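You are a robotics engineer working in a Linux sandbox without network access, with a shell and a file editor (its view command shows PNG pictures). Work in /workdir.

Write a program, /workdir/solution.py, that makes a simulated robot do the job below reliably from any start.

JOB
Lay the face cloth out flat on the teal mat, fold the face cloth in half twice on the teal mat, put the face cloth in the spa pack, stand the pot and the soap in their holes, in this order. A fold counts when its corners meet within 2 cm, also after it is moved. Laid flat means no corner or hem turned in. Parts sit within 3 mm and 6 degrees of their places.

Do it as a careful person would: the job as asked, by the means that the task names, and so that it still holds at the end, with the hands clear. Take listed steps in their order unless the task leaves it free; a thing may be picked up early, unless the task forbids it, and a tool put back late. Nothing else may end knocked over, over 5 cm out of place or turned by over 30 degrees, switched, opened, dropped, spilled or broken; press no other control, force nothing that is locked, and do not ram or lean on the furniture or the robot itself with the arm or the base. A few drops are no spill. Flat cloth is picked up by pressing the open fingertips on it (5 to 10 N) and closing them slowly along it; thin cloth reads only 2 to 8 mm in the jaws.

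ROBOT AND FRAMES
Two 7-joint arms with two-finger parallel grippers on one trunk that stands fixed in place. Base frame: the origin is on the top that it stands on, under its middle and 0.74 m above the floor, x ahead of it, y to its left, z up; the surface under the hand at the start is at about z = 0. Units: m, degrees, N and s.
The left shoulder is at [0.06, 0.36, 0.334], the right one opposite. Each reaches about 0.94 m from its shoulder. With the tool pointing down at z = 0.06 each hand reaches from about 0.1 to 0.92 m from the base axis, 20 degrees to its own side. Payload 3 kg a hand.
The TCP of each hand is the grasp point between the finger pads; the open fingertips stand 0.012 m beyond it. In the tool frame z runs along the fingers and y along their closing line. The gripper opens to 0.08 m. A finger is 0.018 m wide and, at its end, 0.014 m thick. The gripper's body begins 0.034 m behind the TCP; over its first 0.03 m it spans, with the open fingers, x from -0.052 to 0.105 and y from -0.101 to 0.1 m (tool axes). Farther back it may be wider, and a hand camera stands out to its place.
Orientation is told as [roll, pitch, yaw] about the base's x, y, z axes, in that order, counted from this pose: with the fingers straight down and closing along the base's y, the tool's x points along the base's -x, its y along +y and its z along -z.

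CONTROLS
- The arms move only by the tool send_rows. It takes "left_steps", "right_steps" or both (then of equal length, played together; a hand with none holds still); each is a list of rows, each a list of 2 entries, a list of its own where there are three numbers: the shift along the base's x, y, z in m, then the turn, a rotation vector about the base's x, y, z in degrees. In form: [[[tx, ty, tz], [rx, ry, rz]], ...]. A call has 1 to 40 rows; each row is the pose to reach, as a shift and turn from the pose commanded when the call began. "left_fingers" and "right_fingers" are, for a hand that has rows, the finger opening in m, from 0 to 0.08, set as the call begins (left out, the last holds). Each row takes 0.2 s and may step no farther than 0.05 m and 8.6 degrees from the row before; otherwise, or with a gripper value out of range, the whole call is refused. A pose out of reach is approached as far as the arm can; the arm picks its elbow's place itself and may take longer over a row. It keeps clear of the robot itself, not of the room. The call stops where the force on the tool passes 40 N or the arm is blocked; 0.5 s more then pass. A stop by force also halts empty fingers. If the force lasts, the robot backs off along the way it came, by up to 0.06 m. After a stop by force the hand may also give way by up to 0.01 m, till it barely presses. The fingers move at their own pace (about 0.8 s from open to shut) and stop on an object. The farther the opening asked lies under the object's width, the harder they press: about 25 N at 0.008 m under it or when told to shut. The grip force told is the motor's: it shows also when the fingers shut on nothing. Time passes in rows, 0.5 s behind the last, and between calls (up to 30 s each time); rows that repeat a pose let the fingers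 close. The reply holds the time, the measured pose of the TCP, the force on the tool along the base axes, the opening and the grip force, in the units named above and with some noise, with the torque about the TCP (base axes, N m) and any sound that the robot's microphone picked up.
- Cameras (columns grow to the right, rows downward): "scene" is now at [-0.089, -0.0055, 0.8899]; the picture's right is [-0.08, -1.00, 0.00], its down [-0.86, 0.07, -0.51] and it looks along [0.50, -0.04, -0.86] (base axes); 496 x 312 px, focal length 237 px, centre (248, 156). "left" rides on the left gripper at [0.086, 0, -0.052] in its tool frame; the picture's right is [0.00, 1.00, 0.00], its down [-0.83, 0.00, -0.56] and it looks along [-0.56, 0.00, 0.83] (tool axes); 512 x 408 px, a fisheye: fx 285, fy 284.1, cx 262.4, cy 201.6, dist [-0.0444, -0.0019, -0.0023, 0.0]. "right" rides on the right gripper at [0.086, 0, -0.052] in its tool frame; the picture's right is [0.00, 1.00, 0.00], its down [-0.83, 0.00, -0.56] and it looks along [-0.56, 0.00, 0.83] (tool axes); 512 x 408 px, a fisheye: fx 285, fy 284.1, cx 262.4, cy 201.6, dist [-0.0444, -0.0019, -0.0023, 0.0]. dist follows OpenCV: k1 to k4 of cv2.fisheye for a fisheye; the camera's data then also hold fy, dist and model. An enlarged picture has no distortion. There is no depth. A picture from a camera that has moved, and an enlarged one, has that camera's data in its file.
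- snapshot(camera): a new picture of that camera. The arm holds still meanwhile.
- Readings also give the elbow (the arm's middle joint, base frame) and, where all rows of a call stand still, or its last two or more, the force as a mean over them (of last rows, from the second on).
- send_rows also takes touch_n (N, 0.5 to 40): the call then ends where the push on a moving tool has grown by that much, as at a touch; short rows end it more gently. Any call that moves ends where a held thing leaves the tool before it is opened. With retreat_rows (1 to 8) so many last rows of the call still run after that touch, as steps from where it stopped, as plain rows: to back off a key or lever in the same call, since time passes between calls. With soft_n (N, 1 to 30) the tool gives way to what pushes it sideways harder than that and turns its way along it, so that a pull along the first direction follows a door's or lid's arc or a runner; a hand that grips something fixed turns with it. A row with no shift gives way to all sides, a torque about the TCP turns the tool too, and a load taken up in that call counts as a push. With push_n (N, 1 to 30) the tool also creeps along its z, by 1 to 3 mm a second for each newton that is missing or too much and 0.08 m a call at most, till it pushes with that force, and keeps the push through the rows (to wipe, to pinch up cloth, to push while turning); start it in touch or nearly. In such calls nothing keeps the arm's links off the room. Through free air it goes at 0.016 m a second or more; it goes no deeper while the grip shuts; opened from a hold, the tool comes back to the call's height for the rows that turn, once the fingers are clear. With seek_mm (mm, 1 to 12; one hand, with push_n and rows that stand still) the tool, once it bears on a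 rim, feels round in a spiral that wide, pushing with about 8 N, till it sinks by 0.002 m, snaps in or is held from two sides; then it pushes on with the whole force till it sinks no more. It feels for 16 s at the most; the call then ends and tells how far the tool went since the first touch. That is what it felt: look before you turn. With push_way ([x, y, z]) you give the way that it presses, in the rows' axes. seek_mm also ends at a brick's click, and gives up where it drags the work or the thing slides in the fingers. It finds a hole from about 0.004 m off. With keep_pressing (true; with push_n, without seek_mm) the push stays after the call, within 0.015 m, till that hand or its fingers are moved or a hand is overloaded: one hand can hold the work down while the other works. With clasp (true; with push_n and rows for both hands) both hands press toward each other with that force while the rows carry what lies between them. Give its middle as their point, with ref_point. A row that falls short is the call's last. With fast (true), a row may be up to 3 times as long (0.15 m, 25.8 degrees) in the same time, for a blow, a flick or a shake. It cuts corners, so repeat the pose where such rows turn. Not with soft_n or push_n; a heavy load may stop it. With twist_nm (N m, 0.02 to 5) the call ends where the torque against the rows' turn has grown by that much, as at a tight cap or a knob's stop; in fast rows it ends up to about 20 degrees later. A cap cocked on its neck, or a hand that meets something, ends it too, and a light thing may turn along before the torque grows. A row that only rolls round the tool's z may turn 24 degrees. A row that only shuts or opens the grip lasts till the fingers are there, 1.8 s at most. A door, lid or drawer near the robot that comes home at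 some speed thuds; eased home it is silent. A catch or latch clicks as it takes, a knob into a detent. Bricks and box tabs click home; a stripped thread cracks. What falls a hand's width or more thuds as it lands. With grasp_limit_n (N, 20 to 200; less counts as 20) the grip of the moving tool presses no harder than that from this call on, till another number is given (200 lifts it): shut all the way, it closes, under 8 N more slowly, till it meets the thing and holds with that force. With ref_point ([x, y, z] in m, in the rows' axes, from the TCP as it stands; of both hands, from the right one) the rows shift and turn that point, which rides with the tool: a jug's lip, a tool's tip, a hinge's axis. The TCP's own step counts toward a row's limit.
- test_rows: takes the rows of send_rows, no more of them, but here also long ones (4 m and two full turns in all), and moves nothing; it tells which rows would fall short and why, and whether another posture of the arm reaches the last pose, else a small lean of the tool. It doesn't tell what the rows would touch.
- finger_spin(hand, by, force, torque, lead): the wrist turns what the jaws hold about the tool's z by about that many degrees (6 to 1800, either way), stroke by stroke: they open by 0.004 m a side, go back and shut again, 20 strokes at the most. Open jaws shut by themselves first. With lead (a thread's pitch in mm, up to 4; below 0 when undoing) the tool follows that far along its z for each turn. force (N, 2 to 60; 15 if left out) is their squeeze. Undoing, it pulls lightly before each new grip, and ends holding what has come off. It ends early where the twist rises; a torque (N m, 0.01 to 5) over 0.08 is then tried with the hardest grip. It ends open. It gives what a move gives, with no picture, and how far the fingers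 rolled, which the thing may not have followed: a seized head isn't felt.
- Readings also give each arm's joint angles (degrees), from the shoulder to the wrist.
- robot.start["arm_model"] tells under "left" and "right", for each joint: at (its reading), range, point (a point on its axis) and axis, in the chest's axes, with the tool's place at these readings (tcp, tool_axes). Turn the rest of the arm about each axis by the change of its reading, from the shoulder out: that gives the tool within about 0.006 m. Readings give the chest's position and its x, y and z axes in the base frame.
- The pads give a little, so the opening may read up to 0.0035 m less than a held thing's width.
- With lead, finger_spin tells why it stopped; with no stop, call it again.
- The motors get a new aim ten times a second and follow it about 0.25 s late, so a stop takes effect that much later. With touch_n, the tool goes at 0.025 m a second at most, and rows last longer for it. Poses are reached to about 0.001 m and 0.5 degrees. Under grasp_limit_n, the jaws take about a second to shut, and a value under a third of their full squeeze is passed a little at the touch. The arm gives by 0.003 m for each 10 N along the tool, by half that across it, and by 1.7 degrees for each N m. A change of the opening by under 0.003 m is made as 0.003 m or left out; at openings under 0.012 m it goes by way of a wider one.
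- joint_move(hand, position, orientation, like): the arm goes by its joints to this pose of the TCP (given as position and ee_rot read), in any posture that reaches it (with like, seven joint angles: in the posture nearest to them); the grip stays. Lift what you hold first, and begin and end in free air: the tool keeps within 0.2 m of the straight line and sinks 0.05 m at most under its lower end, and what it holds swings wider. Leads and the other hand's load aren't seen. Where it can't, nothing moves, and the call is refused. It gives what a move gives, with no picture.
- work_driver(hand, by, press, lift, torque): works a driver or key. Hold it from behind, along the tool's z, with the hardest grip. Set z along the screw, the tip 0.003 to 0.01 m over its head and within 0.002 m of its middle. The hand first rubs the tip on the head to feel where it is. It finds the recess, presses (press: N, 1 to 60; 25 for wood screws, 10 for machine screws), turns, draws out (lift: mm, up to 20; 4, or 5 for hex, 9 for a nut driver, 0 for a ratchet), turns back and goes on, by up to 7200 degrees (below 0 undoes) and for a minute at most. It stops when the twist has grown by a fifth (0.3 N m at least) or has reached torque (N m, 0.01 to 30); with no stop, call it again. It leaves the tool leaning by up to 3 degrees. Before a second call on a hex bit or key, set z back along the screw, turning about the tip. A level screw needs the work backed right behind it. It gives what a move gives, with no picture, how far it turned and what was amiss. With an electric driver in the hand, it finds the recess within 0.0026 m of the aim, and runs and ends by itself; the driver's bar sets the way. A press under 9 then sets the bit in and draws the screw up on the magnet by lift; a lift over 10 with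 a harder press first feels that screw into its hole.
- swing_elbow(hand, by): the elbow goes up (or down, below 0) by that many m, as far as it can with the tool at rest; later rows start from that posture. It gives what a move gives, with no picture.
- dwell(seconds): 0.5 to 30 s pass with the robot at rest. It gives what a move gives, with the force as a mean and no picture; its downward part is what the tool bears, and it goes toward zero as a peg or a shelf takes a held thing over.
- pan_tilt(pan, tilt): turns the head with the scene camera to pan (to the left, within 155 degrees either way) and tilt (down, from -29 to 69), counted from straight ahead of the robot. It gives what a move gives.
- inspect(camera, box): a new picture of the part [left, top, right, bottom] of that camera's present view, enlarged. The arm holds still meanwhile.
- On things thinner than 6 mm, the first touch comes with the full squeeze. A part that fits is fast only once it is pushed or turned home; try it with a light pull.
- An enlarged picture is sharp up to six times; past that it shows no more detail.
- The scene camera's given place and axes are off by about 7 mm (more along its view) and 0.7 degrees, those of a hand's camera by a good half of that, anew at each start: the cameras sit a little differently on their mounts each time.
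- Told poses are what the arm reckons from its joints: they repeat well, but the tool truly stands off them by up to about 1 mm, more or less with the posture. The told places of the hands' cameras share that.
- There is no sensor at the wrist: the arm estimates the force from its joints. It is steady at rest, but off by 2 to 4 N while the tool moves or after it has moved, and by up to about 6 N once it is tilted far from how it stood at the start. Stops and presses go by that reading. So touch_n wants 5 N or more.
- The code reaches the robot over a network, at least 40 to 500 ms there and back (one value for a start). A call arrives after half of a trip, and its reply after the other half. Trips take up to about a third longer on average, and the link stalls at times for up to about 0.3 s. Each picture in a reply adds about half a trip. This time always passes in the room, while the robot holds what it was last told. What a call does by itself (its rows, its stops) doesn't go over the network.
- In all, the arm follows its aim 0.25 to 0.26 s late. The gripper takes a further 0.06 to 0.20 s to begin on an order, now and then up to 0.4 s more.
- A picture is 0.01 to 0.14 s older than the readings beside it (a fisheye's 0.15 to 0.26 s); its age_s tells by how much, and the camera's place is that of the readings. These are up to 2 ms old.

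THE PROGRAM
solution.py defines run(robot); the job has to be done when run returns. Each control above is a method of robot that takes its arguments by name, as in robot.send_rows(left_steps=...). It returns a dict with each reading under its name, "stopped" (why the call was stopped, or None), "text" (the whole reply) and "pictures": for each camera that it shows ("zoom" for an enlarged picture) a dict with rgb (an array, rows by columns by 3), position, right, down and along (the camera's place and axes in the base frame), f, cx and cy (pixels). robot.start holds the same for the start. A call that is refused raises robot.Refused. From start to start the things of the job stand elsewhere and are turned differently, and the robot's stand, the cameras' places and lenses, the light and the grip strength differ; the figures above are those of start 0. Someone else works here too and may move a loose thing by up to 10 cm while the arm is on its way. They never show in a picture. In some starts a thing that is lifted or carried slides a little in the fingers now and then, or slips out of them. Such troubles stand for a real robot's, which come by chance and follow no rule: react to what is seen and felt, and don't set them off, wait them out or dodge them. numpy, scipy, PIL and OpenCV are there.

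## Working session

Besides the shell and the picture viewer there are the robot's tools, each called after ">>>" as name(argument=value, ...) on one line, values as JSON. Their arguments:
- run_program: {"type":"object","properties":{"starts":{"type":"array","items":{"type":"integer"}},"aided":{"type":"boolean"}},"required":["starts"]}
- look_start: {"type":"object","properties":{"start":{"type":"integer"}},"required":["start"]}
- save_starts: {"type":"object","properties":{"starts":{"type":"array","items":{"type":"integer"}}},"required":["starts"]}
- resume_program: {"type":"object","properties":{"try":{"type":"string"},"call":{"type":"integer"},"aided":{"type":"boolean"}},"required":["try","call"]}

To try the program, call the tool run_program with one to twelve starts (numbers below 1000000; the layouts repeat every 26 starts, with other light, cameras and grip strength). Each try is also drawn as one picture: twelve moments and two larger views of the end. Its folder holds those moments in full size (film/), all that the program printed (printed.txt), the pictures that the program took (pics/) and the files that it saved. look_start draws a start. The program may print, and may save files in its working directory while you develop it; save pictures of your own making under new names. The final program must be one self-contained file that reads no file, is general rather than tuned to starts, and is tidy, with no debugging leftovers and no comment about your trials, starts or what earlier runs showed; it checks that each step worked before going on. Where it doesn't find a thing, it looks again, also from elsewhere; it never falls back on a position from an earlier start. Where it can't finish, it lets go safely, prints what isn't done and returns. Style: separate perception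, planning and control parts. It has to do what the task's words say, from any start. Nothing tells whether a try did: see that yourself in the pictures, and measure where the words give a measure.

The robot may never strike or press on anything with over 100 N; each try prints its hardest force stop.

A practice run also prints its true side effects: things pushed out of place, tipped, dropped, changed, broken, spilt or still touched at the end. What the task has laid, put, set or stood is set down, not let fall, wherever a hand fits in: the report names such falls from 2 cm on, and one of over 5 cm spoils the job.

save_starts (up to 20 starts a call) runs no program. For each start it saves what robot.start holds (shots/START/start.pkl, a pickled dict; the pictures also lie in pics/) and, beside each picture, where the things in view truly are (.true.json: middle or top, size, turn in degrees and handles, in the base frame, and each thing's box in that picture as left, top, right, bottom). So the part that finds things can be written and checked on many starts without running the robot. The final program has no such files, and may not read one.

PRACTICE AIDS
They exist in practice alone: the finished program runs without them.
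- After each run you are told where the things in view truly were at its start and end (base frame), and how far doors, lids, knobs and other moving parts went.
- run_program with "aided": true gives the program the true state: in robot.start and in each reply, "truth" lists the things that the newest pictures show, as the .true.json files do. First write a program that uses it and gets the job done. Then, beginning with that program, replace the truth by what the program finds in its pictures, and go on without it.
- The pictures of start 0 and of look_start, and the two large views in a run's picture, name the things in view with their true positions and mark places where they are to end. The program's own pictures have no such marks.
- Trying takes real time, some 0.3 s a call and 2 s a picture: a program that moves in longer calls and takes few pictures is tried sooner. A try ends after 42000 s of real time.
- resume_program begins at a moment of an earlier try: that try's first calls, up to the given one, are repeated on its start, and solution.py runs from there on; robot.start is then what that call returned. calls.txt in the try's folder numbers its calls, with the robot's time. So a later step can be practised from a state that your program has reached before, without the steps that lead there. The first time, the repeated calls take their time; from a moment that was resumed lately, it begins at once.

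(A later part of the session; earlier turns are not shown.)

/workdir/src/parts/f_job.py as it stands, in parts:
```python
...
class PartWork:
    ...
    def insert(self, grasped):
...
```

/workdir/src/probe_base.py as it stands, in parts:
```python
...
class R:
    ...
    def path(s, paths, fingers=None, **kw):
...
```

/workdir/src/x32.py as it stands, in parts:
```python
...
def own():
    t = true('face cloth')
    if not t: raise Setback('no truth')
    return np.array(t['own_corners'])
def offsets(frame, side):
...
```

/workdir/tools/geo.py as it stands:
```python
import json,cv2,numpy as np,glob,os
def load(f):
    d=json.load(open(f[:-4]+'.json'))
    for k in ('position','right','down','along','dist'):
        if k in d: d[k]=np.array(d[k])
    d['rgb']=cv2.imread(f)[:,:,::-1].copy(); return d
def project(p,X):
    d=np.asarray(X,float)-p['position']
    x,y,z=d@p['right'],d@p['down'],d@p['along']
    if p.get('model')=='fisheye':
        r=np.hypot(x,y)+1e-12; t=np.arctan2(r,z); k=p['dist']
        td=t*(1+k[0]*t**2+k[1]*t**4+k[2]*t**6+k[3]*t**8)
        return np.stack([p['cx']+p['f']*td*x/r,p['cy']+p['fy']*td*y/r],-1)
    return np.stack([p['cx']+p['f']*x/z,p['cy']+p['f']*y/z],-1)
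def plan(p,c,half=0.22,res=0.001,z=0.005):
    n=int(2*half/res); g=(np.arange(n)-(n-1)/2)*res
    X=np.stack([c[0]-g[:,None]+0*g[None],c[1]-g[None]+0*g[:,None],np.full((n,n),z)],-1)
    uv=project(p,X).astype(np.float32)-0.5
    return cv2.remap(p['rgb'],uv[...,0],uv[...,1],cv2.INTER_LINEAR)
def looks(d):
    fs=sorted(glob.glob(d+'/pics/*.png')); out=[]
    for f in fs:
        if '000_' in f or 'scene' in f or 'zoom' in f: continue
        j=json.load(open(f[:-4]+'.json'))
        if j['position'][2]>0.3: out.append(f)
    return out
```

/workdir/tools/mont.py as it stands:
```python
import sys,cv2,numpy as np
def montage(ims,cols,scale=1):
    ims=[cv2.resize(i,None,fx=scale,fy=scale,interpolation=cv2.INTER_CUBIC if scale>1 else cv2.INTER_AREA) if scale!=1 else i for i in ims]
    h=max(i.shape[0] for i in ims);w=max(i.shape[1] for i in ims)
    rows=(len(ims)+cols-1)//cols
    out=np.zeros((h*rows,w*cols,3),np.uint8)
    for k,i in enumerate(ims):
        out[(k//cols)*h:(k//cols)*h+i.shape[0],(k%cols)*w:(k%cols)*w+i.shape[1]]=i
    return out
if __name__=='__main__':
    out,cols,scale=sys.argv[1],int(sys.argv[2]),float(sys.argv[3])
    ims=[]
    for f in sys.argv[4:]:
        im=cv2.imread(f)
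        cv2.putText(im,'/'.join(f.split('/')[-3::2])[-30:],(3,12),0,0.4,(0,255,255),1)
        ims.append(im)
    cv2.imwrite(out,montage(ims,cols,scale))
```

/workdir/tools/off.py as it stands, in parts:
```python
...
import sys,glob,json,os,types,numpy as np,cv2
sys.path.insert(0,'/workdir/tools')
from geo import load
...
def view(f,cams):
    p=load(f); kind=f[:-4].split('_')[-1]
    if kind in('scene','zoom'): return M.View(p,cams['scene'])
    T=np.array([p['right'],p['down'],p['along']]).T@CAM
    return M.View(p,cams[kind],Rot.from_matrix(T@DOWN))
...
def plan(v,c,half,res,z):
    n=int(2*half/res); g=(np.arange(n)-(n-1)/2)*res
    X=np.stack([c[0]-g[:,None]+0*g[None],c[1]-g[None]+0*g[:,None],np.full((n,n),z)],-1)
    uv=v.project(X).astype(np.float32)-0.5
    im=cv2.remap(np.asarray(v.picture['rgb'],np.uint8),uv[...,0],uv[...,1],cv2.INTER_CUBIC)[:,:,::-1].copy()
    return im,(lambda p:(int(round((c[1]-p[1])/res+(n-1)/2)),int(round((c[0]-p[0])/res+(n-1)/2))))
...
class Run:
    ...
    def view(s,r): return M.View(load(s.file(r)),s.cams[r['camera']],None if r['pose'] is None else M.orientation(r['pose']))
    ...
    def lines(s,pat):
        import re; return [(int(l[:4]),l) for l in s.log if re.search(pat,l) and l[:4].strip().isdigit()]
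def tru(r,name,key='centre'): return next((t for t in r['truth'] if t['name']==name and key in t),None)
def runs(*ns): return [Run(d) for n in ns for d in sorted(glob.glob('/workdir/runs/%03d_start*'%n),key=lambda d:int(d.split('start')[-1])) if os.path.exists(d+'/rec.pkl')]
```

View /workdir/view/m.png

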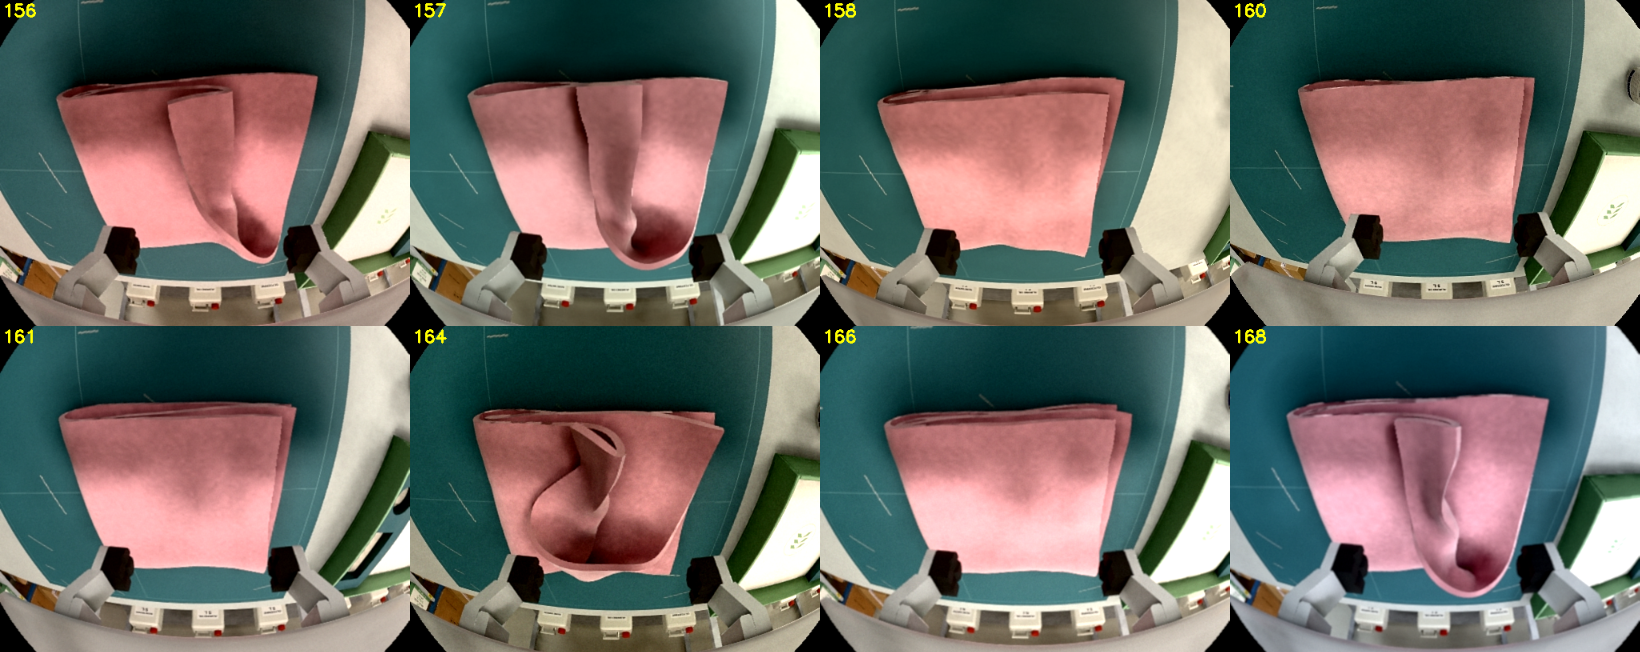

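```bash
cd /workdir; for r in 027 031 032 034; do for d in runs/${r}_start*; do echo "== $d"; grep -E "VAR|STR final|>> fold_twice|pinch l [^r]*$|LAY|SETBACK the fingers c" $d/log.txt | sed -n '/STR final/,$p' | grep -vE "stow|ready" | head -7 | cut -c13-130; done; done 2>&1 | head -230
```

```text
== runs/027_start52
== runs/027_start53
== runs/027_start54
== runs/027_start55
== runs/027_start56
== runs/027_start57
== runs/027_start58
== runs/027_start59
== runs/027_start60
== runs/027_start61
== runs/027_start62
== runs/027_start64
== runs/031_start78
== runs/031_start79
== runs/031_start80
== runs/031_start81
== runs/031_start82
== runs/031_start83
== runs/031_start84
== runs/031_start85
== runs/031_start86
== runs/031_start87
== runs/031_start88
== runs/031_start90
== runs/032_start104
STR final   3012 top 17 side 1 bottom [60, 7] moving [-26, 15] still [-7, 14]
>> fold_twice
pinch l [523, -238, 18] w9.1 g38
LAY turned  top 37 at [82, 80] x [-8, 0, -1, -28] u [-13, 0, -1, -9] z [3, 5, 16, 21] S 29
VAR fwd z 37 inset [25, 20] open 0 vec [0, 12]
LAY pressed top 37 at [82, 80] x [-8, 0, -1, -28] u [-13, 0, -1, -9] z [3, 5, 16, 20] S 29
LAY stroked top 37 at [82, 80] x [-8, 0, -1, -28] u [-13, 0, -1, -9] z [3, 5, 16, 21] S 29
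== runs/032_start105
STR final   3012 top 17 side 1 bottom [64, -2] moving [-12, 5] still [-11, 5]
>> fold_twice
pinch l [512, -108, 18] w8.3 g38
LAY turned  top 55 at [76, 78] x [-11, 0, 3, -9] u [-4, 0, 0, -72] z [3, 5, 16, 47] S 73
VAR uncurl z 38
LAY pressed top 38 at [76, 78] x [-11, 0, 3, -2] u [-4, 0, 0, -17] z [3, 4, 14, 20] S 18
LAY stroked top 38 at [76, 78] x [-11, 0, 3, -2] u [-4, 0, 0, -17] z [3, 4, 14, 20] S 18
== runs/032_start106
STR final   3012 top 16 side 1 bottom [66, 1] moving [-8, 8] still [-10, 6]
>> fold_twice
pinch l [514, -165, 18] w8.0 g45
LAY turned  top 63 at [74, 72] x [-11, 0, 0, -4] u [-6, 0, 4, -76] z [3, 6, 14, 32] S 80
VAR uncurl z 35
LAY pressed top 34 at [70, 80] x [-10, 0, 0, -6] u [-6, 0, 5, 4] z [3, 5, 10, 18] S 15
LAY stroked top 34 at [70, 80] x [-10, 0, 0, -4] u [-6, 0, 5, 0] z [3, 6, 13, 21] S 15
== runs/032_start107
STR final   3012 top 16 side 1 bottom [63, 1] moving [-11, 4] still [-12, 4]
>> fold_twice
pinch l [487, -123, 18] w8.4 g36
LAY turned  top 36 at [74, 77] x [-10, 0, 1, -3] u [-3, 0, 1, -16] z [3, 5, 14, 21] S 17
VAR fwd z 27 inset [25, 20] open 0 vec [8, 12]
LAY pressed top 34 at [82, 88] x [-11, 0, 0, -3] u [-3, 0, 1, -16] z [2, 5, 11, 15] S 17
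LAY stroked top 35 at [81, 89] x [-11, 0, 1, -2] u [-4, 0, 0, -16] z [3, 5, 14, 21] S 16
== runs/032_start108
STR final   3012 top 16 side 1 bottom [66, 0] moving [-6, 8] still [-11, 7]
>> fold_twice
pinch l [513, -112, 18] w7.9 g33
LAY turned  top 35 at [71, 75] x [-11, 0, 7, 6] u [-7, 0, 2, -10] z [3, 5, 14, 19] S 20
VAR fwd z 37 inset [50, 25] open 50 vec [0, 12]
LAY pressed top 35 at [71, 75] x [-11, 0, 7, 7] u [-7, 0, 2, -10] z [3, 5, 14, 19] S 20
LAY stroked top 35 at [71, 75] x [-11, 0, 7, 6] u [-7, 0, 2, -10] z [3, 5, 14, 19] S 20
== runs/032_start109
STR final   2301 top 17 side -1 bottom [63, 1] moving [-10, 8] still [-13, 9]
>> fold_twice
pinch l [517, 112, 18] w8.4 g34
LAY turned  top 37 at [73, 80] x [-12, 0, 1, -2] u [-7, 0, -5, -18] z [3, 3, 20, 22] S 18
VAR fwd z 34 inset [50, 25] open 50 vec [8, 12]
LAY pressed top 37 at [75, 81] x [-13, 0, 0, -3] u [-7, 0, -5, -18] z [3, 3, 17, 18] S 18
LAY stroked top 37 at [75, 81] x [-13, 0, 0, -3] u [-7, 0, -5, -18] z [3, 3, 20, 22] S 18
== runs/032_start110
STR final   3012 top 17 side 1 bottom [65, -1] moving [-7, 4] still [-11, 6]
>> fold_twice
pinch l [498, -122, 18] w8.5 g44
LAY turned  top 57 at [64, 78] x [-11, 0, 14, 2] u [-5, 0, -61, -79] z [3, 4, 36, 29] S 79
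VAR uncurl z 35
LAY pressed top 33 at [64, 79] x [-11, 0, 2, 3] u [-4, 0, 11, -6] z [3, 4, 16, 19] S 20
LAY stroked top 33 at [64, 79] x [-12, 0, 2, 3] u [-4, 0, 10, -7] z [3, 4, 19, 21] S 20
== runs/032_start111
== runs/032_start112
STR final   0321 top 17 side -1 bottom [60, 7] moving [-6, 8] still [-12, 7]
>> fold_twice
pinch l [510, 122, 18] w10.9 g19
LAY turned  top 35 at [69, 74] x [-12, 0, -1, -5] u [-7, 0, 0, -26] z [3, 8, 14, 30] S 26
VAR fwd z 37 inset [25, 60] open 0 vec [0, 12]
LAY pressed top 35 at [69, 74] x [-12, 0, -1, -5] u [-7, 0, 0, -26] z [3, 8, 15, 30] S 26
LAY stroked top 35 at [69, 74] x [-12, 0, -1, -5] u [-7, 0, 0, -26] z [3, 8, 15, 30] S 26
== runs/032_start113
STR final   3012 top 17 side 1 bottom [67, 2] moving [-8, 6] still [-11, 8]
>> fold_twice
pinch l [509, -118, 17] w8.0 g41
LAY turned  top 58 at [74, 79] x [-12, 0, 3, -2] u [-7, 0, -1, -76] z [3, 5, 14, 37] S 76
VAR uncurl z 38
LAY pressed top 37 at [74, 79] x [-12, 0, 3, 2] u [-7, 0, -1, -14] z [3, 5, 13, 19] S 16
LAY stroked top 37 at [74, 79] x [-12, 0, 3, 2] u [-7, 0, -1, -14] z [3, 5, 14, 19] S 16
== runs/032_start114
STR final   3012 top 16 side 1 bottom [63, 4] moving [-9, 6] still [-10, 9]
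>> fold_twice
pinch l [512, -121, 18] w10.3 g26
LAY turned  top 59 at [73, 74] x [-12, 0, 0, -8] u [-7, 0, 1, -79] z [3, 4, 16, 37] S 80
VAR uncurl z 35
LAY pressed top 36 at [73, 76] x [-12, 0, -1, -6] u [-8, 0, 1, -10] z [3, 6, 12, 19] S 14
LAY stroked top 37 at [73, 76] x [-12, 0, -1, -5] u [-8, 0, 1, -11] z [3, 5, 13, 21] S 14
== runs/032_start116
STR final   3012 top 17 side 1 bottom [64, 2] moving [-8, 6] still [-12, 7]
>> fold_twice
pinch l [488, -134, 17] w7.7 g42
LAY turned  top 36 at [74, 80] x [-12, 0, 2, 0] u [-6, 0, -4, -19] z [3, 3, 20, 23] S 19
VAR fwd z 27 inset [25, 60] open 0 vec [8, 12]
LAY pressed top 34 at [79, 92] x [-13, 0, 2, 1] u [-7, 0, -4, -21] z [3, 3, 20, 22] S 21
LAY stroked top 34 at [78, 93] x [-12, 0, 2, 1] u [-6, 0, -4, -19] z [3, 3, 20, 22] S 19
== runs/034_start130
STR final                  3012 top 18 side 1 bottom [65, 8] moving [-11, 16] still [-8, 17]
>> fold_twice
SETBACK the fingers caught too little of the cloth
pinch l [497, -229, 19] w8.2 g39
LAY let go  top 30 at [89, 102] x [-11, 0, 3, 2] u [-14, 0, 20, 1] z [3, 3, 7, 16] S 37
LAY turned  top 30 at [73, 66] x [-9, 0, -1, 2] u [-15, 0, 20, 2] z [3, 3, 7, 16] S 36
pinch l [491, -101, 25] w16.5 g39
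== runs/034_start131
STR final                  3012 top 16 side 1 bottom [62, 10] moving [-13, 17] still [-5, 19]
>> fold_twice
pinch l [491, -122, 18] w9.2 g40
LAY let go  top 35 at [76, 136] x [-8, 0, 4, -4] u [-16, 0, -7, -11] z [3, 3, 21, 24] S 18
LAY turned  top 34 at [71, 81] x [-7, 0, 5, -3] u [-16, 0, -7, -11] z [3, 3, 20, 24] S 17
pinch l [485, 25, 24] w16.8 g42
== runs/034_start132
STR final                  3012 top 19 side 1 bottom [66, 10] moving [-7, 23] still [6, 20]
>> fold_twice
SETBACK the fingers caught too little of the cloth
pinch l [490, -176, 19] w7.7 g38
LAY let go  top 30 at [77, 110] x [0, 0, -6, -12] u [-16, 0, 5, 6] z [3, 3, 10, 16] S 25
LAY turned  top 30 at [77, 72] x [0, 0, -6, -12] u [-17, 0, 4, 5] z [3, 3, 10, 16] S 25
pinch l [490, -46, 23] w18.2 g41
== runs/034_start133
STR final                  2301 top 23 side -1 bottom [67, 10] moving [-12, 18] still [-3, 19]
>> fold_twice
pinch l [495, 130, 18] w9.7 g27
LAY let go  top 35 at [78, 137] x [-5, 0, 1, -2] u [-16, 0, -6, -21] z [3, 3, 15, 21] S 21
LAY turned  top 35 at [75, 81] x [-5, 0, 1, -2] u [-16, 0, -6, -21] z [3, 3, 14, 21] S 21
pinch l [487, -20, 23] w18.3 g25
== runs/034_start134
STR final                  1032 top 20 side 1 bottom [65, 9] moving [-8, 17] still [-11, 19]
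>> fold_twice
pinch l [493, -129, 18] w9.0 g32
LAY let go  top 37 at [82, 133] x [-11, 0, -2, -4] u [-12, 0, -5, -20] z [3, 17, 24, 24] S 20
LAY turned  top 37 at [77, 79] x [-11, 0, -2, -4] u [-11, 0, -4, -19] z [3, 17, 23, 24] S 19
pinch l [492, 17, 24] w18.7 g31
== runs/034_start135
STR final                  3210 top 25 side 1 bottom [41, -7] moving [-49, -26] still [-6, 10]
>> fold_twice
pinch l [487, -112, 19] w9.5 g29
LAY let go  top 35 at [76, 131] x [-6, 0, -5, -3] u [-10, 0, 20, 6] z [3, 8, 8, 28] S 30
LAY turned  top 36 at [75, 61] x [-7, 0, -3, -2] u [-9, 0, 21, 7] z [3, 8, 8, 27] S 30
pinch l [479, 35, 24] w20.0 g28
== runs/034_start136
STR final                  1230 top 17 side 1 bottom [63, 9] moving [-5, 17] still [-4, 17]
>> fold_twice
pinch l [489, -140, 18] w8.3 g10
LAY let go  top 38 at [70, 134] x [-5, 0, 11, 8] u [-17, 0, -7, -7] z [3, 3, 10, 17] S 19
LAY turned  top 38 at [67, 79] x [-5, 0, 11, 8] u [-17, 0, -7, -6] z [3, 3, 10, 17] S 19
pinch l [485, 12, 23] w16.6 g38
== runs/034_start137
STR final                  3012 top 18 side 1 bottom [63, 8] moving [-13, 13] still [-10, 18]
>> fold_twice
SETBACK the fingers caught too little of the cloth
pinch l [492, -128, 18] w8.0 g37
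LAY let go  top 47 at [85, 111] x [-11, 0, 4, -4] u [-12, 0, -47, -65] z [3, 3, 37, 26] S 65
LAY turned  top 46 at [69, 73] x [-11, 0, 6, -1] u [-12, 0, -44, -67] z [3, 3, 37, 26] S 67
== runs/034_start138
STR final                  3012 top 17 side 1 bottom [65, 9] moving [-10, 18] still [-1, 19]
>> fold_twice
SETBACK the fingers caught too little of the cloth
SETBACK the fingers caught too little of the cloth
== runs/034_start139
STR final                  3012 top 18 side 1 bottom [65, 7] moving [-12, 15] still [-8, 16]
>> fold_twice
SETBACK the fingers caught too little of the cloth
pinch l [493, -135, 18] w7.8 g17
LAY let go  top 36 at [80, 128] x [-9, 0, 0, -10] u [-16, 0, 4, 1] z [3, 3, 11, 19] S 22
LAY turned  top 36 at [76, 73] x [-9, 0, 0, -10] u [-16, 0, 4, 1] z [3, 3, 11, 19] S 22
pinch l [488, 8, 25] w16.1 g40
== runs/034_start140
STR final                  3012 top 17 side 1 bottom [64, 8] moving [-12, 13] still [-12, 18]
>> fold_twice
SETBACK the fingers caught too little of the cloth
pinch l [491, -128, 18] w8.1 g26
LAY let go  top 47 at [87, 111] x [-13, 0, 1, -6] u [-9, 0, -47, -69] z [3, 3, 42, 30] S 69
LAY turned  top 51 at [71, 68] x [-13, 0, 0, -2] u [-10, 0, -11, -65] z [3, 3, 51, 29] S 65
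== runs/034_start142
STR final                  3012 top 17 side 1 bottom [62, 6] moving [-11, 11] still [-12, 14]
>> fold_twice
SETBACK the fingers caught too little of the cloth
pinch l [492, -130, 18] w8.4 g19
LAY let go  top 46 at [87, 109] x [-13, 0, 3, -9] u [-6, 0, -19, -49] z [3, 3, 44, 41] S 50
LAY turned  top 49 at [71, 66] x [-13, 0, -1, -4] u [-8, 0, 2, -34] z [3, 3, 48, 48] S 36
pinch l [482, 90, 26] w17.0 g20
```

```bash
cd /workdir; grep -n "uncurl" -B3 -A6 src/x32.py | cut -c1-220 | head -50; cat > /tmp/v.py <<'E'
import sys; sys.path.insert(0,'/workdir/tools')
from off import *
ims=[]
for R in runs(35,34):
    if R.start not in (156,157,164,168,137,140,142): continue
    n=R.lines('LAY turned')[0][0]
    r=[r for r in R.rec if r['n']<=n and r['control']=='inspect'][-1]; t=tru(r,'face cloth')
    im,px=plan(R.view(r),np.array(t['centre'][:2]),0.105,0.0005,0.025); im=np.clip((im.astype(float)-20)*1.3,0,255).astype(np.uint8)
    for i,q in enumerate(t['own_corners']): cv2.circle(im,px(q),2,(0,255,255),-1)
    cv2.putText(im,'%d'%R.start,(3,20),0,0.7,(0,255,255),2); ims.append(im)
cv2.imwrite('/workdir/view/m.png',montage(ims,4))
E
python3 /tmp/v.py
```

```text
55-        q, d, S = offsets(f, side); j = k * 2 + i; z = (0.037, 0.034, 0.031, 0.027)[(k + i) % 4] + floor
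56-        if S > 0.12: break
57-        if q[2:, 2].max() > 0.04 + floor or d[3, 1] < -0.04:
58:            say('VAR uncurl z', mm(z + 0.004))
59-            stroke(A, {'left': pose(q[1, :2] - ax * 0.04 - au * 0.10, 0, yaw)}, z + 0.004, au * 0.09, 0.04, log)
60-        elif d[2, 1] > 0.009 and d[3, 1] > -0.012:
61-            back = (0.095, 0.06)[j % 2]; say('VAR back z', mm(z + 0.003), 'inset', mm(back))
62-            stroke(A, {'left': pose(q[1, :2] - ax * 0.04 - au * back, 0, yaw)}, z + 0.003, -au * 0.016, 0.0, log)
63-        else:
64-            ix, iu, opening = ((0.025, 0.02, 0.0), (0.05, 0.025, 0.05), (0.025, 0.06, 0.0))[(k // 4 + i) % 3]; vec = ax * (0.0, 0.008)[j // 2 % 2] + au * 0.012
```

View /workdir/view/m.png

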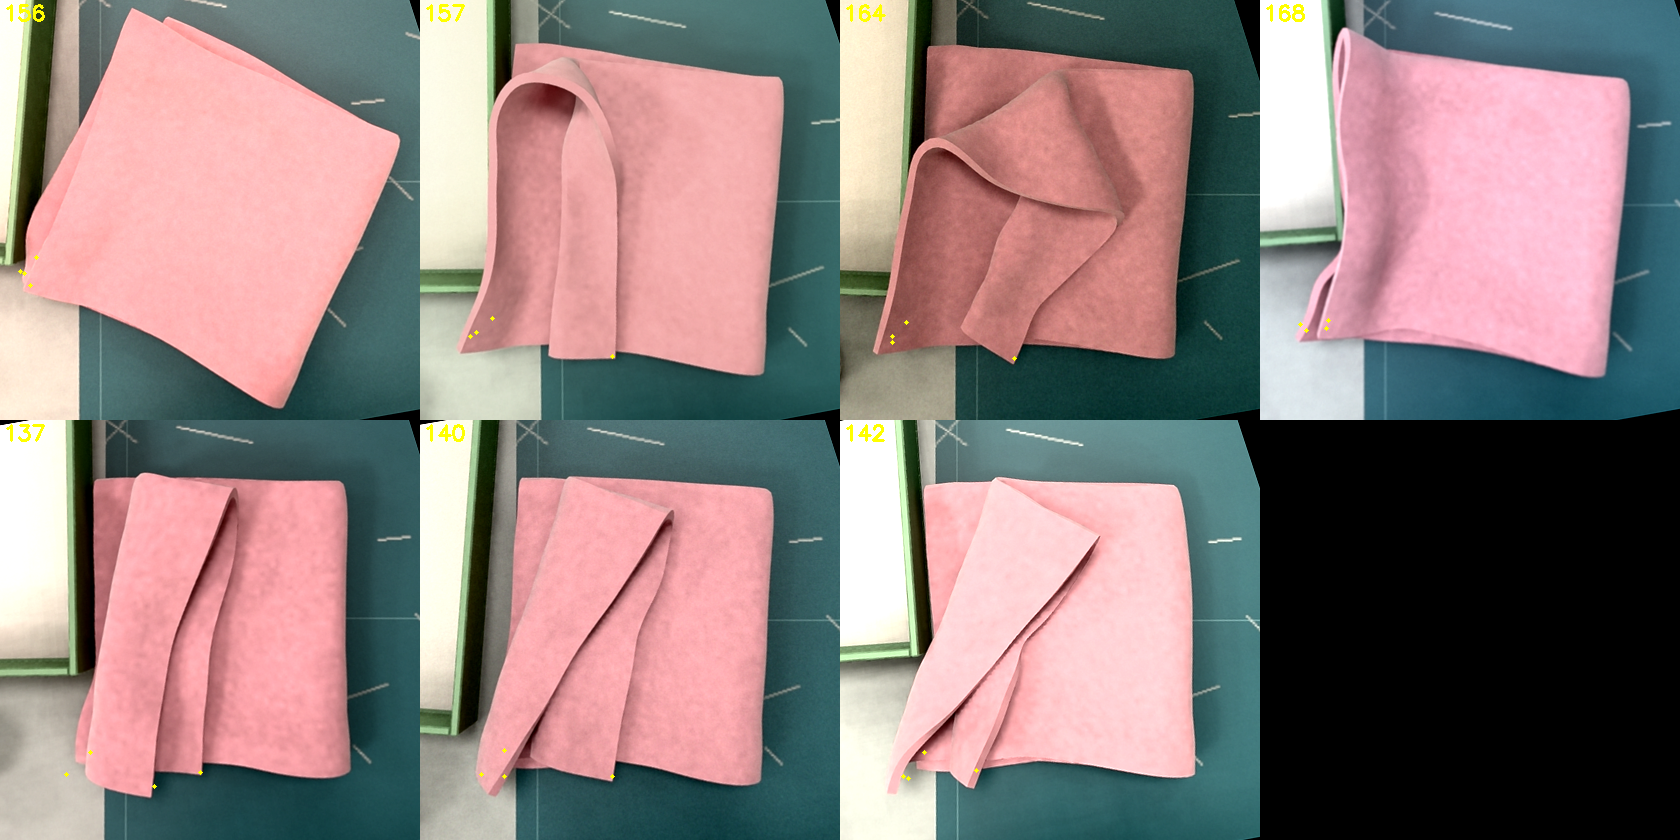

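```bash
cd /workdir; cat src/x32.py | cut -c1-260; grep -A14 "VAR uncurl" runs/032_start105/log.txt | cut -c1-160 | head -30; sed -n '100,116p' runs/035_start156/calls.txt;  sed -n '106,122p' runs/035_start157/calls.txt; sed -n '/>> fold_twice/,/LAY turned/p' runs/035_start157/log.txt | cut -c1-200
```

```text
# ---- experiment 32 ----
ClothWork.LAYS = 6
def own():
    t = true('face cloth')
    if not t: raise Setback('no truth')
    return np.array(t['own_corners'])
def offsets(frame, side):
    q = own()[DEV['layers']]; d = (q[:, :2] - q[1, :2]) @ frame.axes.T * (1, -side)
    return q, d, max(length(a - b) for a in d for b in d)
def log_square(tag, frame, side):
    q, d, S = offsets(frame, side)
    say('LAY %-7s top %2d at %s x %s u %s z %s S %d' % (tag, true('face cloth')['top_z'] * 1000, mm(frame.local(q[1, :2]) * (1, -side)), mm(d[:, 0]), mm(d[:, 1]), mm(q[:, 2]), round(S * 1000)))
    return S
def log_strip(tag, frame, side):
    br, tr, tl, bl = own()[DEV['order']][:, :2]; M = frame.axes; e = {1: M @ (bl - tl), -1: M @ (br - tr)}
    say('STR %-7s %s top %2d side %d bottom %s moving %s still %s' % (tag, ''.join(map(str, DEV['order'])), true('face cloth')['top_z'] * 1000, side, mm(frame.local((bl + br) / 2) * (1, side)), mm(e[side] * (1, side)), mm(e[-side] * (1, side))))
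    return e[side] * (1, side), e[-side] * (1, side)
def stroke(A, grip, z, vec, opening, log):
    hands = list(grip); DEV['tag'] = 'stroke'
    if max(length((A.pose(h) - grip[h])[:2]) + abs(A.pose(h)[3] - natural_yaw(h, grip[h][:2], grip[h][3])) / 200 for h in hands) > 0.16: A.travel(at_height(grip, z + 0.03), opening)
    else: A.move([at_least(A.where(hands), z + 0.035), at_height(grip, z + 0.035)], opening=opening)
    f0 = [np.array(A.state[h + '_contact_force']) for h in hands]
    A.move([at_height(grip, z + 0.008), at_height(grip, z)], 0.012)
    f1 = [np.array(A.state[h + '_contact_force']) for h in hands]; z1 = [A.pose(h)[2] for h in hands]
    A.move([{h: g + (*vec, 0, 0, 0, 0) for h, g in at_height(grip, z).items()}], 0.005)
    say('   force', *['%s z%.1f down %s slid %s' % (h[0], zz * 1000, np.round(b - a, 1).tolist(), np.round(np.array(A.state[h + '_contact_force']) - a, 1).tolist()) for h, a, b, zz in zip(hands, f0, f1, z1)])
    A.call('snapshot', camera='left')
    if true('face cloth'): log('pressed')
    A.rise(hands, 0.04); A.look('left')
    return log('stroked')
def strip_strokes(self, strip, side, k):
    A, f = self.arms, strip.frame; log = lambda tag: log_strip(tag, f, side); mv, st = log('hang')
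    if strip.outline.size[0] < 0.28 or max(length(mv), length(st)) > 0.05: raise Setback('strip spoilt')
    crease, hem = -strip.extent(0, -1, 0), strip.extent(0, 1, 0); line = nearest_turn(f.yaw + 90, 90, 180)
    for i in range(2):
        x = (mv[0] + st[0]) / 2
        if x > -4.5e-3 or x < -0.03: break
        z = ((0.0235, 0.020), (0.022, 0.017), (0.019, 0.022))[k % 3][i]; ahead = (0.03, 0.05)[(k // 3 + i) % 2]; d = -x + 0.005
        say('VAR strip-x z', mm(z), 'ahead', mm(ahead), 'by', mm(d))
        mv, st = stroke(A, abreast(f.world((crease + ahead, 0)), 0.21, 0, line), z, -f.axes[0] * d, 0.0, log)
    for i in range(2):
        L = (mv[1] + st[1]) / 2
        if L > 0.009 or k // 6 == 1 and i: break
        z = ((0.0225, 0.019), (0.021, 0.017))[k % 2][i]; d = 0.013 - L + 0.003
        say('VAR strip-y z', mm(z), 'by', mm(d))
        mv, st = stroke(A, abreast(f.world((hem - 0.025, 0)), 0.22, 0, line), z, -f.axes[1] * side * d, 0.0, log)
    return self.see_strip(f.yaw)
def square_strokes(self, square, side, k, count, floor=0.0):
    A, f = self.arms, square.frame; log = lambda tag: log_square(tag, f, side); ax, au = f.axes[0], -f.axes[1] * side
    yaw = nearest_turn(f.yaw + 90, -90, 180)
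    for i in range(count):
        if A.state['t'] > 470: break
        q, d, S = offsets(f, side); j = k * 2 + i; z = (0.037, 0.034, 0.031, 0.027)[(k + i) % 4] + floor
        if S > 0.12: break
        if q[2:, 2].max() > 0.04 + floor or d[3, 1] < -0.04:
            say('VAR uncurl z', mm(z + 0.004))
            stroke(A, {'left': pose(q[1, :2] - ax * 0.04 - au * 0.10, 0, yaw)}, z + 0.004, au * 0.09, 0.04, log)
        elif d[2, 1] > 0.009 and d[3, 1] > -0.012:
            back = (0.095, 0.06)[j % 2]; say('VAR back z', mm(z + 0.003), 'inset', mm(back))
            stroke(A, {'left': pose(q[1, :2] - ax * 0.04 - au * back, 0, yaw)}, z + 0.003, -au * 0.016, 0.0, log)
        else:
            ix, iu, opening = ((0.025, 0.02, 0.0), (0.05, 0.025, 0.05), (0.025, 0.06, 0.0))[(k // 4 + i) % 3]; vec = ax * (0.0, 0.008)[j // 2 % 2] + au * 0.012
            say('VAR fwd z', mm(z), 'inset', mm([ix, iu]), 'open', mm(opening), 'vec', mm([vec @ ax, vec @ au]))
            stroke(A, {'left': pose(q[3, :2] - ax * ix - au * iu, 0, yaw)}, z, vec, opening, log)
def x_carry_out(self):
    k, A, LO = min(DEV['start'] % 26, 11), self.arms, self.lookout; way = -1
    try:
        flat = self.flatten(None)
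        c = own(); d = (c[:, :2] - c[:, :2].mean(0)) * way; f = lambda a, b: int(np.argmax(d @ (a, b)))
        order = DEV['order'] = [f(-1, -1), f(1, -1), f(1, 1), f(-1, 1)]; name = ''.join(map(str, order))
        side = 1 if name in ('1230', '3012', '3210', '1032') else -1
        say('VAR fold1', name, 'skew seen', mm(skew(flat[1])), 'true', mm(skew(c[:, :2])))
        strip = self.fold_once(*flat, way, side)
        if k % 4 != 3: strip = strip_strokes(self, strip, side, k)
        log_strip('final', strip.frame, side)
        DEV['layers'] = order[::side]
        square = self.fold_twice(strip, side, short=(0.022, 0.028)[k % 2]); log_square('turned', square.frame, side)
        LO.corners(square, {'left': -side}); A.look('left')
        square_strokes(self, square, side, k, 8 if k % 3 else 3)
        self.pack = LO.pack(); square = LO.stack(square.frame.centre, square.frame.yaw, 4)
        if log_square('ready', square.frame, side) < 0.04 and A.state['t'] < 400:
            LO.corners(square, {'left': -side})
            square = self.stow(square, side, 0.015, 0.038, 0); log_square('stowed', square.frame, side); LO.corners(square, {'left': -side})
    except Setback:
        self.set_down()
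ClothWork.carry_out = x_carry_out
PartWork.carry_out = lambda self: None
ClothWork.restore_tray = lambda self: None
 139  231.1 VAR uncurl z 38
 142  241.5    force l z38.0 down [1.1, -1.1, -0.4] slid [-0.3, -1.6, -0.5]
 143  241.5 LAY pressed top 38 at [76, 78] x [-11, 0, 3, -2] u [-4, 0, 0, -17] z [3, 4, 14, 20] S 18
 146  244.1 LAY stroked top 38 at [76, 78] x [-11, 0, 3, -2] u [-4, 0, 0, -17] z [3, 4, 14, 20] S 18
 146  244.1 VAR fwd z 31 inset [50, 25] open 50 vec [8, 12]
 149  248.6    force l z32.1 down [0.0, -0.7, 0.8] slid [1.0, -2.5, 1.1]
 150  248.6 LAY pressed top 36 at [83, 89] x [-11, 0, 4, -1] u [-4, 0, -1, -18] z [3, 4, 16, 20] S 18
 153  251.2 LAY stroked top 37 at [83, 89] x [-11, 0, 3, -1] u [-4, 0, 0, -17] z [3, 4, 15, 20] S 17
 153  251.2 VAR fwd z 27 inset [25, 60] open 0 vec [0, 12]
 156  256.0    force l z27.8 down [-1.6, -0.6, 4.5] slid [-0.2, -2.1, 3.7]
 157  256.0 LAY pressed top 36 at [81, 100] x [-11, 0, 3, 2] u [-4, 0, 0, -19] z [3, 4, 15, 20] S 20
 160  258.6 LAY stroked top 37 at [80, 101] x [-10, 0, 3, 1] u [-4, 0, 0, -17] z [3, 4, 14, 20] S 17
 160  258.6 VAR fwd z 37 inset [25, 20] open 0 vec [0, 12]
 163  262.8    force l z37.3 down [-0.8, 0.9, 0.3] slid [-0.4, 0.1, -1.5]
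 164  262.8 LAY pressed top 37 at [81, 101] x [-11, 0, 2, 0] u [-4, 0, 0, -17] z [3, 4, 15, 20] S 17
100 203.6 s send_rows
101 204.9 s dwell
102 205.2 s snapshot
103 209.7 s send_rows
104 211.2 s send_rows
105 215.2 s send_rows
106 216.2 s send_rows
107 219.7 s send_rows
108 221.0 s dwell
109 221.2 s snapshot
110 222.7 s send_rows
111 223.9 s dwell
112 224.2 s snapshot
113 224.7 s inspect
114 230.0 s send_rows
115 231.3 s dwell
116 231.6 s snapshot
106 191.3 s send_rows
107 192.4 s dwell
108 192.5 s snapshot
109 195.9 s send_rows
110 197.3 s send_rows
111 201.2 s send_rows
112 202.1 s send_rows
113 205.5 s send_rows
114 206.6 s dwell
115 206.7 s snapshot
116 207.9 s send_rows
117 209.0 s dwell
118 209.1 s snapshot
119 209.4 s inspect
120 214.4 s send_rows
121 215.6 s dwell
122 215.7 s snapshot
  98  171.4 >> fold_twice
 103  185.1 gather l [490, -120, 18] w8.4 g38
 103  185.1 pinch l [490, -120, 18] w8.4 g38
 108  192.4 LAY let go  top 64 at [79, 137] x [-8, 0, 3, 0] u [-8, 0, 2, -81] z [3, 6, 17, 28] S 83
 118  209.0 stack 4 size [160, 154] area 0.247 ledge x+ 0 y- 24 y+ 0 TRUE open 0.26 top 60 x [2, 0, -10, 9] y [18, 21, -50, 10] z [6, 45, 27, 3] SPREAD 72
 119  209.0 RES fold2 size [160, 154] area 0.247 ledge x+ 0 y- 24 y+ 0 TRUE open 0.26 top 60 x [2, 0, -10, 9] y [18, 21, -50, 10] z [6, 45, 27, 3] SPREAD 72
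 119  209.0 LAY turned  top 60 at [68, 68] x [-8, 0, 2, 6] u [-7, 0, 3, -69] z [3, 6, 45, 27] S 72
```

```bash
cd /workdir; for r in 027 031 032 034; do for d in runs/${r}_start*; do grep -E "VAR stow|LAY (ready|stowed|turned|before|after|restow)|VAR.*along" $d/log.txt | sed "s/^.\{12\}/${d#runs/} /" | cut -c1-150; done; done | grep -B2 -A1 -E "VAR" | grep -v "^--" | head -150
```

```text
031_start79 LAY before top 41 x [-10, 0, -6, -11] u [5, 0, 21, -6] z [4, 10, 17, 26] S 27
031_start79 LAY turned top 41 x [-10, 0, -5, -11] u [6, 0, 21, -5] z [4, 10, 17, 26] S 27
031_start79 VAR stow rep 0 along 0 inset 46 slew 0 side -1
031_start79 LAY stowed top 46 x [-5, 0, 0, -7] u [6, 0, 23, -9] z [8, 12, 15, 31] S 33
031_start79 VAR stow rep 1 along 30 inset 36 slew 25 side -1
031_start79 LAY stowed top 48 x [0, 0, 3, -5] u [5, 0, 24, -3] z [8, 13, 11, 29] S 28
031_start79 VAR stow rep 2 along 45 inset 58 slew 25 side -1
031_start79 LAY stowed top 61 x [-6, 0, 3, 5] u [4, 0, 32, 2] z [7, 10, 7, 22] S 33
031_start80 LAY before top 39 x [2, 0, -3, 3] u [-5, 0, 1, -21] z [3, 8, 14, 23] S 23
031_start80 LAY turned top 39 x [2, 0, -3, 3] u [-5, 0, 1, -21] z [3, 8, 14, 23] S 23
031_start80 VAR stow rep 0 along 0 inset 58 slew 25 side 1
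031_start80 LAY stowed top 57 x [-2, 0, -6, 5] u [-3, 0, 1, -19] z [7, 12, 18, 23] S 23
031_start80 VAR stow rep 1 along 30 inset 46 slew 25 side 1
031_start80 LAY stowed top 64 x [-2, 0, -10, -1] u [-5, 0, 3, -21] z [7, 13, 18, 31] S 25
031_start80 VAR stow rep 2 along 0 inset 36 slew 0 side 1
031_start80 LAY stowed top 63 x [-3, 0, -8, 1] u [-1, 0, -2, -17] z [7, 12, 18, 27] S 17
031_start81 LAY before top 40 x [-6, 0, -1, 1] u [-7, 0, 3, -11] z [3, 8, 13, 21] S 14
031_start81 LAY turned top 40 x [-6, 0, -1, 1] u [-7, 0, 3, -11] z [3, 8, 13, 21] S 14
031_start81 VAR stow rep 0 along 15 inset 36 slew 0 side -1
031_start81 LAY stowed top 50 x [-10, 0, -7, -7] u [-1, 0, 9, -2] z [7, 11, 18, 26] S 11
031_start81 VAR stow rep 1 along 30 inset 58 slew 0 side -1
031_start81 LAY stowed top 63 x [-8, 0, -3, -1] u [11, 0, 11, 2] z [7, 9, 13, 27] S 13
031_start81 VAR stow rep 2 along 0 inset 46 slew 0 side -1
031_start81 LAY stowed top 66 x [-15, 0, -6, -3] u [5, 0, 8, -3] z [7, 13, 18, 38] S 16
031_start82 LAY before top 41 x [-13, 0, -7, -6] u [-4, 0, 7, -16] z [3, 3, 17, 21] S 23
031_start82 LAY turned top 41 x [-13, 0, -7, -6] u [-4, 0, 7, -16] z [3, 3, 17, 21] S 23
031_start82 VAR stow rep 0 along 15 inset 46 slew 25 side 1
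031_start82 LAY stowed top 50 x [-13, 0, -10, -7] u [0, 0, 13, -15] z [7, 7, 22, 24] S 28
031_start82 VAR stow rep 1 along 45 inset 36 slew 25 side 1
031_start82 LAY stowed top 54 x [-12, 0, -15, -14] u [1, 0, 16, -12] z [7, 8, 22, 25] S 28
031_start82 VAR stow rep 2 along 0 inset 58 slew 25 side 1
031_start82 LAY stowed top 55 x [-10, 0, -10, -4] u [-1, 0, 5, -27] z [7, 7, 26, 25] S 32
031_start83 LAY before top 36 x [-12, 0, 2, 12] u [-4, 0, 15, -4] z [3, 3, 8, 16] S 24
031_start83 LAY turned top 36 x [-12, 0, 3, 12] u [-3, 0, 15, -5] z [3, 3, 8, 17] S 24
031_start83 VAR stow rep 0 along 15 inset 58 slew 25 side 1
031_start83 LAY stowed top 52 x [-16, 0, -4, 3] u [5, 0, 22, 6] z [7, 7, 11, 20] S 23
031_start83 VAR stow rep 1 along 45 inset 46 slew 0 side 1
031_start83 LAY stowed top 57 x [-17, 0, -2, 3] u [4, 0, 20, 6] z [7, 7, 11, 20] S 22
031_start83 VAR stow rep 2 along 15 inset 36 slew 25 side 1
031_start83 LAY stowed top 58 x [-16, 0, -4, 0] u [6, 0, 24, 10] z [7, 7, 10, 20] S 25
031_start83 LAY before top 37 x [-8, 0, 6, -6] u [-14, 0, 11, 7] z [3, 4, 10, 19] S 29
031_start83 LAY turned top 37 x [-8, 0, 6, -6] u [-14, 0, 11, 7] z [3, 4, 10, 19] S 29
031_start83 VAR stow rep 0 along 30 inset 58 slew 0 side -1
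031_start83 LAY stowed top 52 x [-16, 0, -3, -10] u [-11, 0, 17, 11] z [7, 7, 15, 25] S 31
031_start83 VAR stow rep 1 along 0 inset 46 slew 0 side -1
031_start83 LAY stowed top 56 x [-15, 0, -2, -16] u [-16, 0, 15, 15] z [7, 7, 12, 21] S 34
031_start83 VAR stow rep 2 along 30 inset 36 slew 25 side -1
031_start83 LAY stowed top 63 x [-22, 0, 0, -12] u [-20, 0, 15, 20] z [7, 7, 12, 26] S 41
031_start84 LAY turned top 36 x [-6, 0, -4, -7] u [4, 0, 12, -5] z [5, 10, 19, 21] S 18
031_start84 VAR stow rep 0 along 30 inset 36 slew 25 side 1
031_start84 LAY stowed top 40 x [4, 0, -7, -13] u [-1, 0, 7, -11] z [9, 15, 24, 25] S 20
031_start84 VAR stow rep 1 along 45 inset 58 slew 25 side 1
031_start84 LAY stowed top 50 x [10, 0, -5, -19] u [-7, 0, 4, -6] z [8, 14, 23, 25] S 28
031_start84 VAR stow rep 2 along 15 inset 46 slew 0 side 1
031_start84 LAY stowed top 59 x [7, 0, -5, -14] u [-3, 0, 2, -6] z [9, 14, 23, 26] S 22
031_start84 LAY before top 37 x [18, 0, 14, 6] u [-24, 0, -11, -7] z [3, 3, 7, 16] S 29
031_start84 LAY turned top 37 x [17, 0, 14, 6] u [-24, 0, -11, -7] z [3, 3, 7, 16] S 29
031_start84 VAR stow rep 0 along 45 inset 36 slew 25 side 1
031_start84 LAY stowed top 52 x [9, 0, 4, 1] u [-24, 0, -15, -10] z [7, 7, 17, 21] S 26
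031_start87 LAY before top 47 x [2, 0, -4, -10] u [-9, 0, 8, -12] z [3, 8, 15, 21] S 21
031_start87 LAY turned top 47 x [2, 0, -4, -10] u [-9, 0, 8, -12] z [3, 8, 15, 21] S 21
031_start87 VAR stow rep 0 along 45 inset 36 slew 25 side 1
031_start87 LAY stowed top 51 x [3, 0, -5, -8] u [-3, 0, 5, -19] z [7, 12, 20, 25] S 24
031_start87 VAR stow rep 1 along 0 inset 58 slew 25 side 1
031_start87 LAY stowed top 51 x [-1, 0, -9, -9] u [8, 0, 5, -15] z [7, 13, 20, 25] S 25
031_start87 VAR stow rep 2 along 30 inset 46 slew 0 side 1
031_start87 LAY stowed top 55 x [-7, 0, -13, -5] u [12, 0, 7, -20] z [7, 13, 20, 26] S 32
031_start87 LAY before top 36 x [-7, 0, 3, 7] u [-4, 0, 16, 1] z [3, 8, 12, 25] S 22
031_start87 LAY turned top 36 x [-7, 0, 4, 7] u [-4, 0, 16, 1] z [3, 8, 12, 25] S 22
031_start87 VAR stow rep 0 along 0 inset 36 slew 25 side 1
031_start87 LAY stowed top 42 x [-12, 0, -4, 5] u [4, 0, 21, 6] z [7, 12, 16, 28] S 21
031_start87 VAR stow rep 1 along 15 inset 58 slew 25 side 1
031_start87 LAY stowed top 53 x [-10, 0, -2, 5] u [-6, 0, 23, 12] z [7, 11, 13, 26] S 30
031_start87 VAR stow rep 2 along 45 inset 46 slew 0 side 1
031_start87 LAY stowed top 59 x [-13, 0, -3, 5] u [-4, 0, 20, 9] z [7, 12, 15, 27] S 26
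031_start88 LAY before top 44 x [-11, 0, 0, -11] u [-7, 0, 4, -19] z [3, 8, 16, 20] S 25
031_start88 LAY turned top 44 x [-11, 0, 0, -11] u [-7, 0, 4, -19] z [3, 8, 16, 20] S 25
031_start88 VAR stow rep 0 along 45 inset 46 slew 25 side 1
031_start88 LAY stowed top 55 x [-18, 0, 1, -2] u [-7, 0, 3, -21] z [7, 7, 19, 23] S 24
031_start88 VAR stow rep 1 along 15 inset 36 slew 0 side 1
031_start88 LAY stowed top 56 x [-15, 0, 0, 1] u [-5, 0, 5, -22] z [7, 9, 19, 28] S 27
031_start88 VAR stow rep 2 along 30 inset 58 slew 25 side 1
031_start88 LAY stowed top 65 x [-21, 0, 2, -3] u [-29, 0, 9, -12] z [7, 7, 12, 24] S 44
031_start88 LAY before top 41 x [-5, 0, -6, 2] u [-9, 0, 6, -9] z [3, 7, 14, 18] S 17
031_start88 LAY turned top 41 x [-6, 0, -6, 1] u [-9, 0, 6, -9] z [3, 7, 14, 18] S 17
031_start88 VAR stow rep 0 along 0 inset 46 slew 25 side 1
031_start88 LAY stowed top 45 x [-18, 0, -6, 2] u [2, 0, 2, -16] z [8, 8, 18, 22] S 27
031_start88 VAR stow rep 1 along 30 inset 36 slew 25 side 1
031_start88 LAY stowed top 56 x [-19, 0, -9, 2] u [12, 0, 4, -19] z [9, 8, 19, 21] S 37
031_start88 VAR stow rep 2 along 45 inset 58 slew 25 side 1
031_start88 LAY stowed top 43 x [-27, 0, -10, 7] u [35, 0, 11, -12] z [11, 8, 17, 18] S 58
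031_start90 LAY before top 56 x [7, 0, -1, -1] u [-7, 0, 7, -17] z [3, 9, 15, 21] S 24
031_start90 LAY turned top 56 x [7, 0, -1, -1] u [-7, 0, 7, -17] z [3, 9, 15, 21] S 24
031_start90 VAR stow rep 0 along 45 inset 58 slew 25 side 1
031_start90 LAY stowed top 56 x [1, 0, -3, 1] u [-3, 0, 5, -19] z [7, 12, 19, 25] S 24
031_start90 VAR stow rep 1 along 15 inset 46 slew 0 side 1
031_start90 LAY stowed top 60 x [3, 0, -5, -1] u [-3, 0, 4, -17] z [7, 12, 19, 28] S 21
031_start90 VAR stow rep 2 along 45 inset 36 slew 0 side 1
031_start90 LAY stowed top 63 x [5, 0, -3, -5] u [-5, 0, 1, -25] z [7, 13, 20, 24] S 27
031_start90 LAY turned top 30 x [-13, 0, -1, -2] u [-6, 0, 13, -3] z [3, 8, 17, 22] S 22
031_start90 VAR stow rep 0 along 0 inset 58 slew 25 side -1
031_start90 LAY stowed top 53 x [-12, 0, 1, 0] u [-3, 0, 12, -4] z [7, 12, 20, 25] S 20
031_start90 VAR stow rep 1 along 30 inset 46 slew 0 side -1
031_start90 LAY stowed top 62 x [-19, 0, 1, 0] u [7, 0, 13, -9] z [9, 8, 19, 23] S 24
031_start90 VAR stow rep 2 along 0 inset 36 slew 25 side -1
031_start90 LAY stowed top 60 x [-18, 0, -1, -2] u [4, 0, 12, -2] z [8, 9, 20, 25] S 19
031_start90 VAR stow rep 3 along 15 inset 58 slew 0 side -1
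031_start90 LAY stowed top 56 x [-20, 0, -4, 2] u [3, 0, 15, -7] z [8, 9, 14, 32] S 24
031_start90 VAR stow rep 4 along 45 inset 46 slew 0 side -1
031_start90 LAY stowed top 62 x [-30, 0, -3, 9] u [-11, 0, 13, -23] z [7, 24, 30, 53] S 42
```

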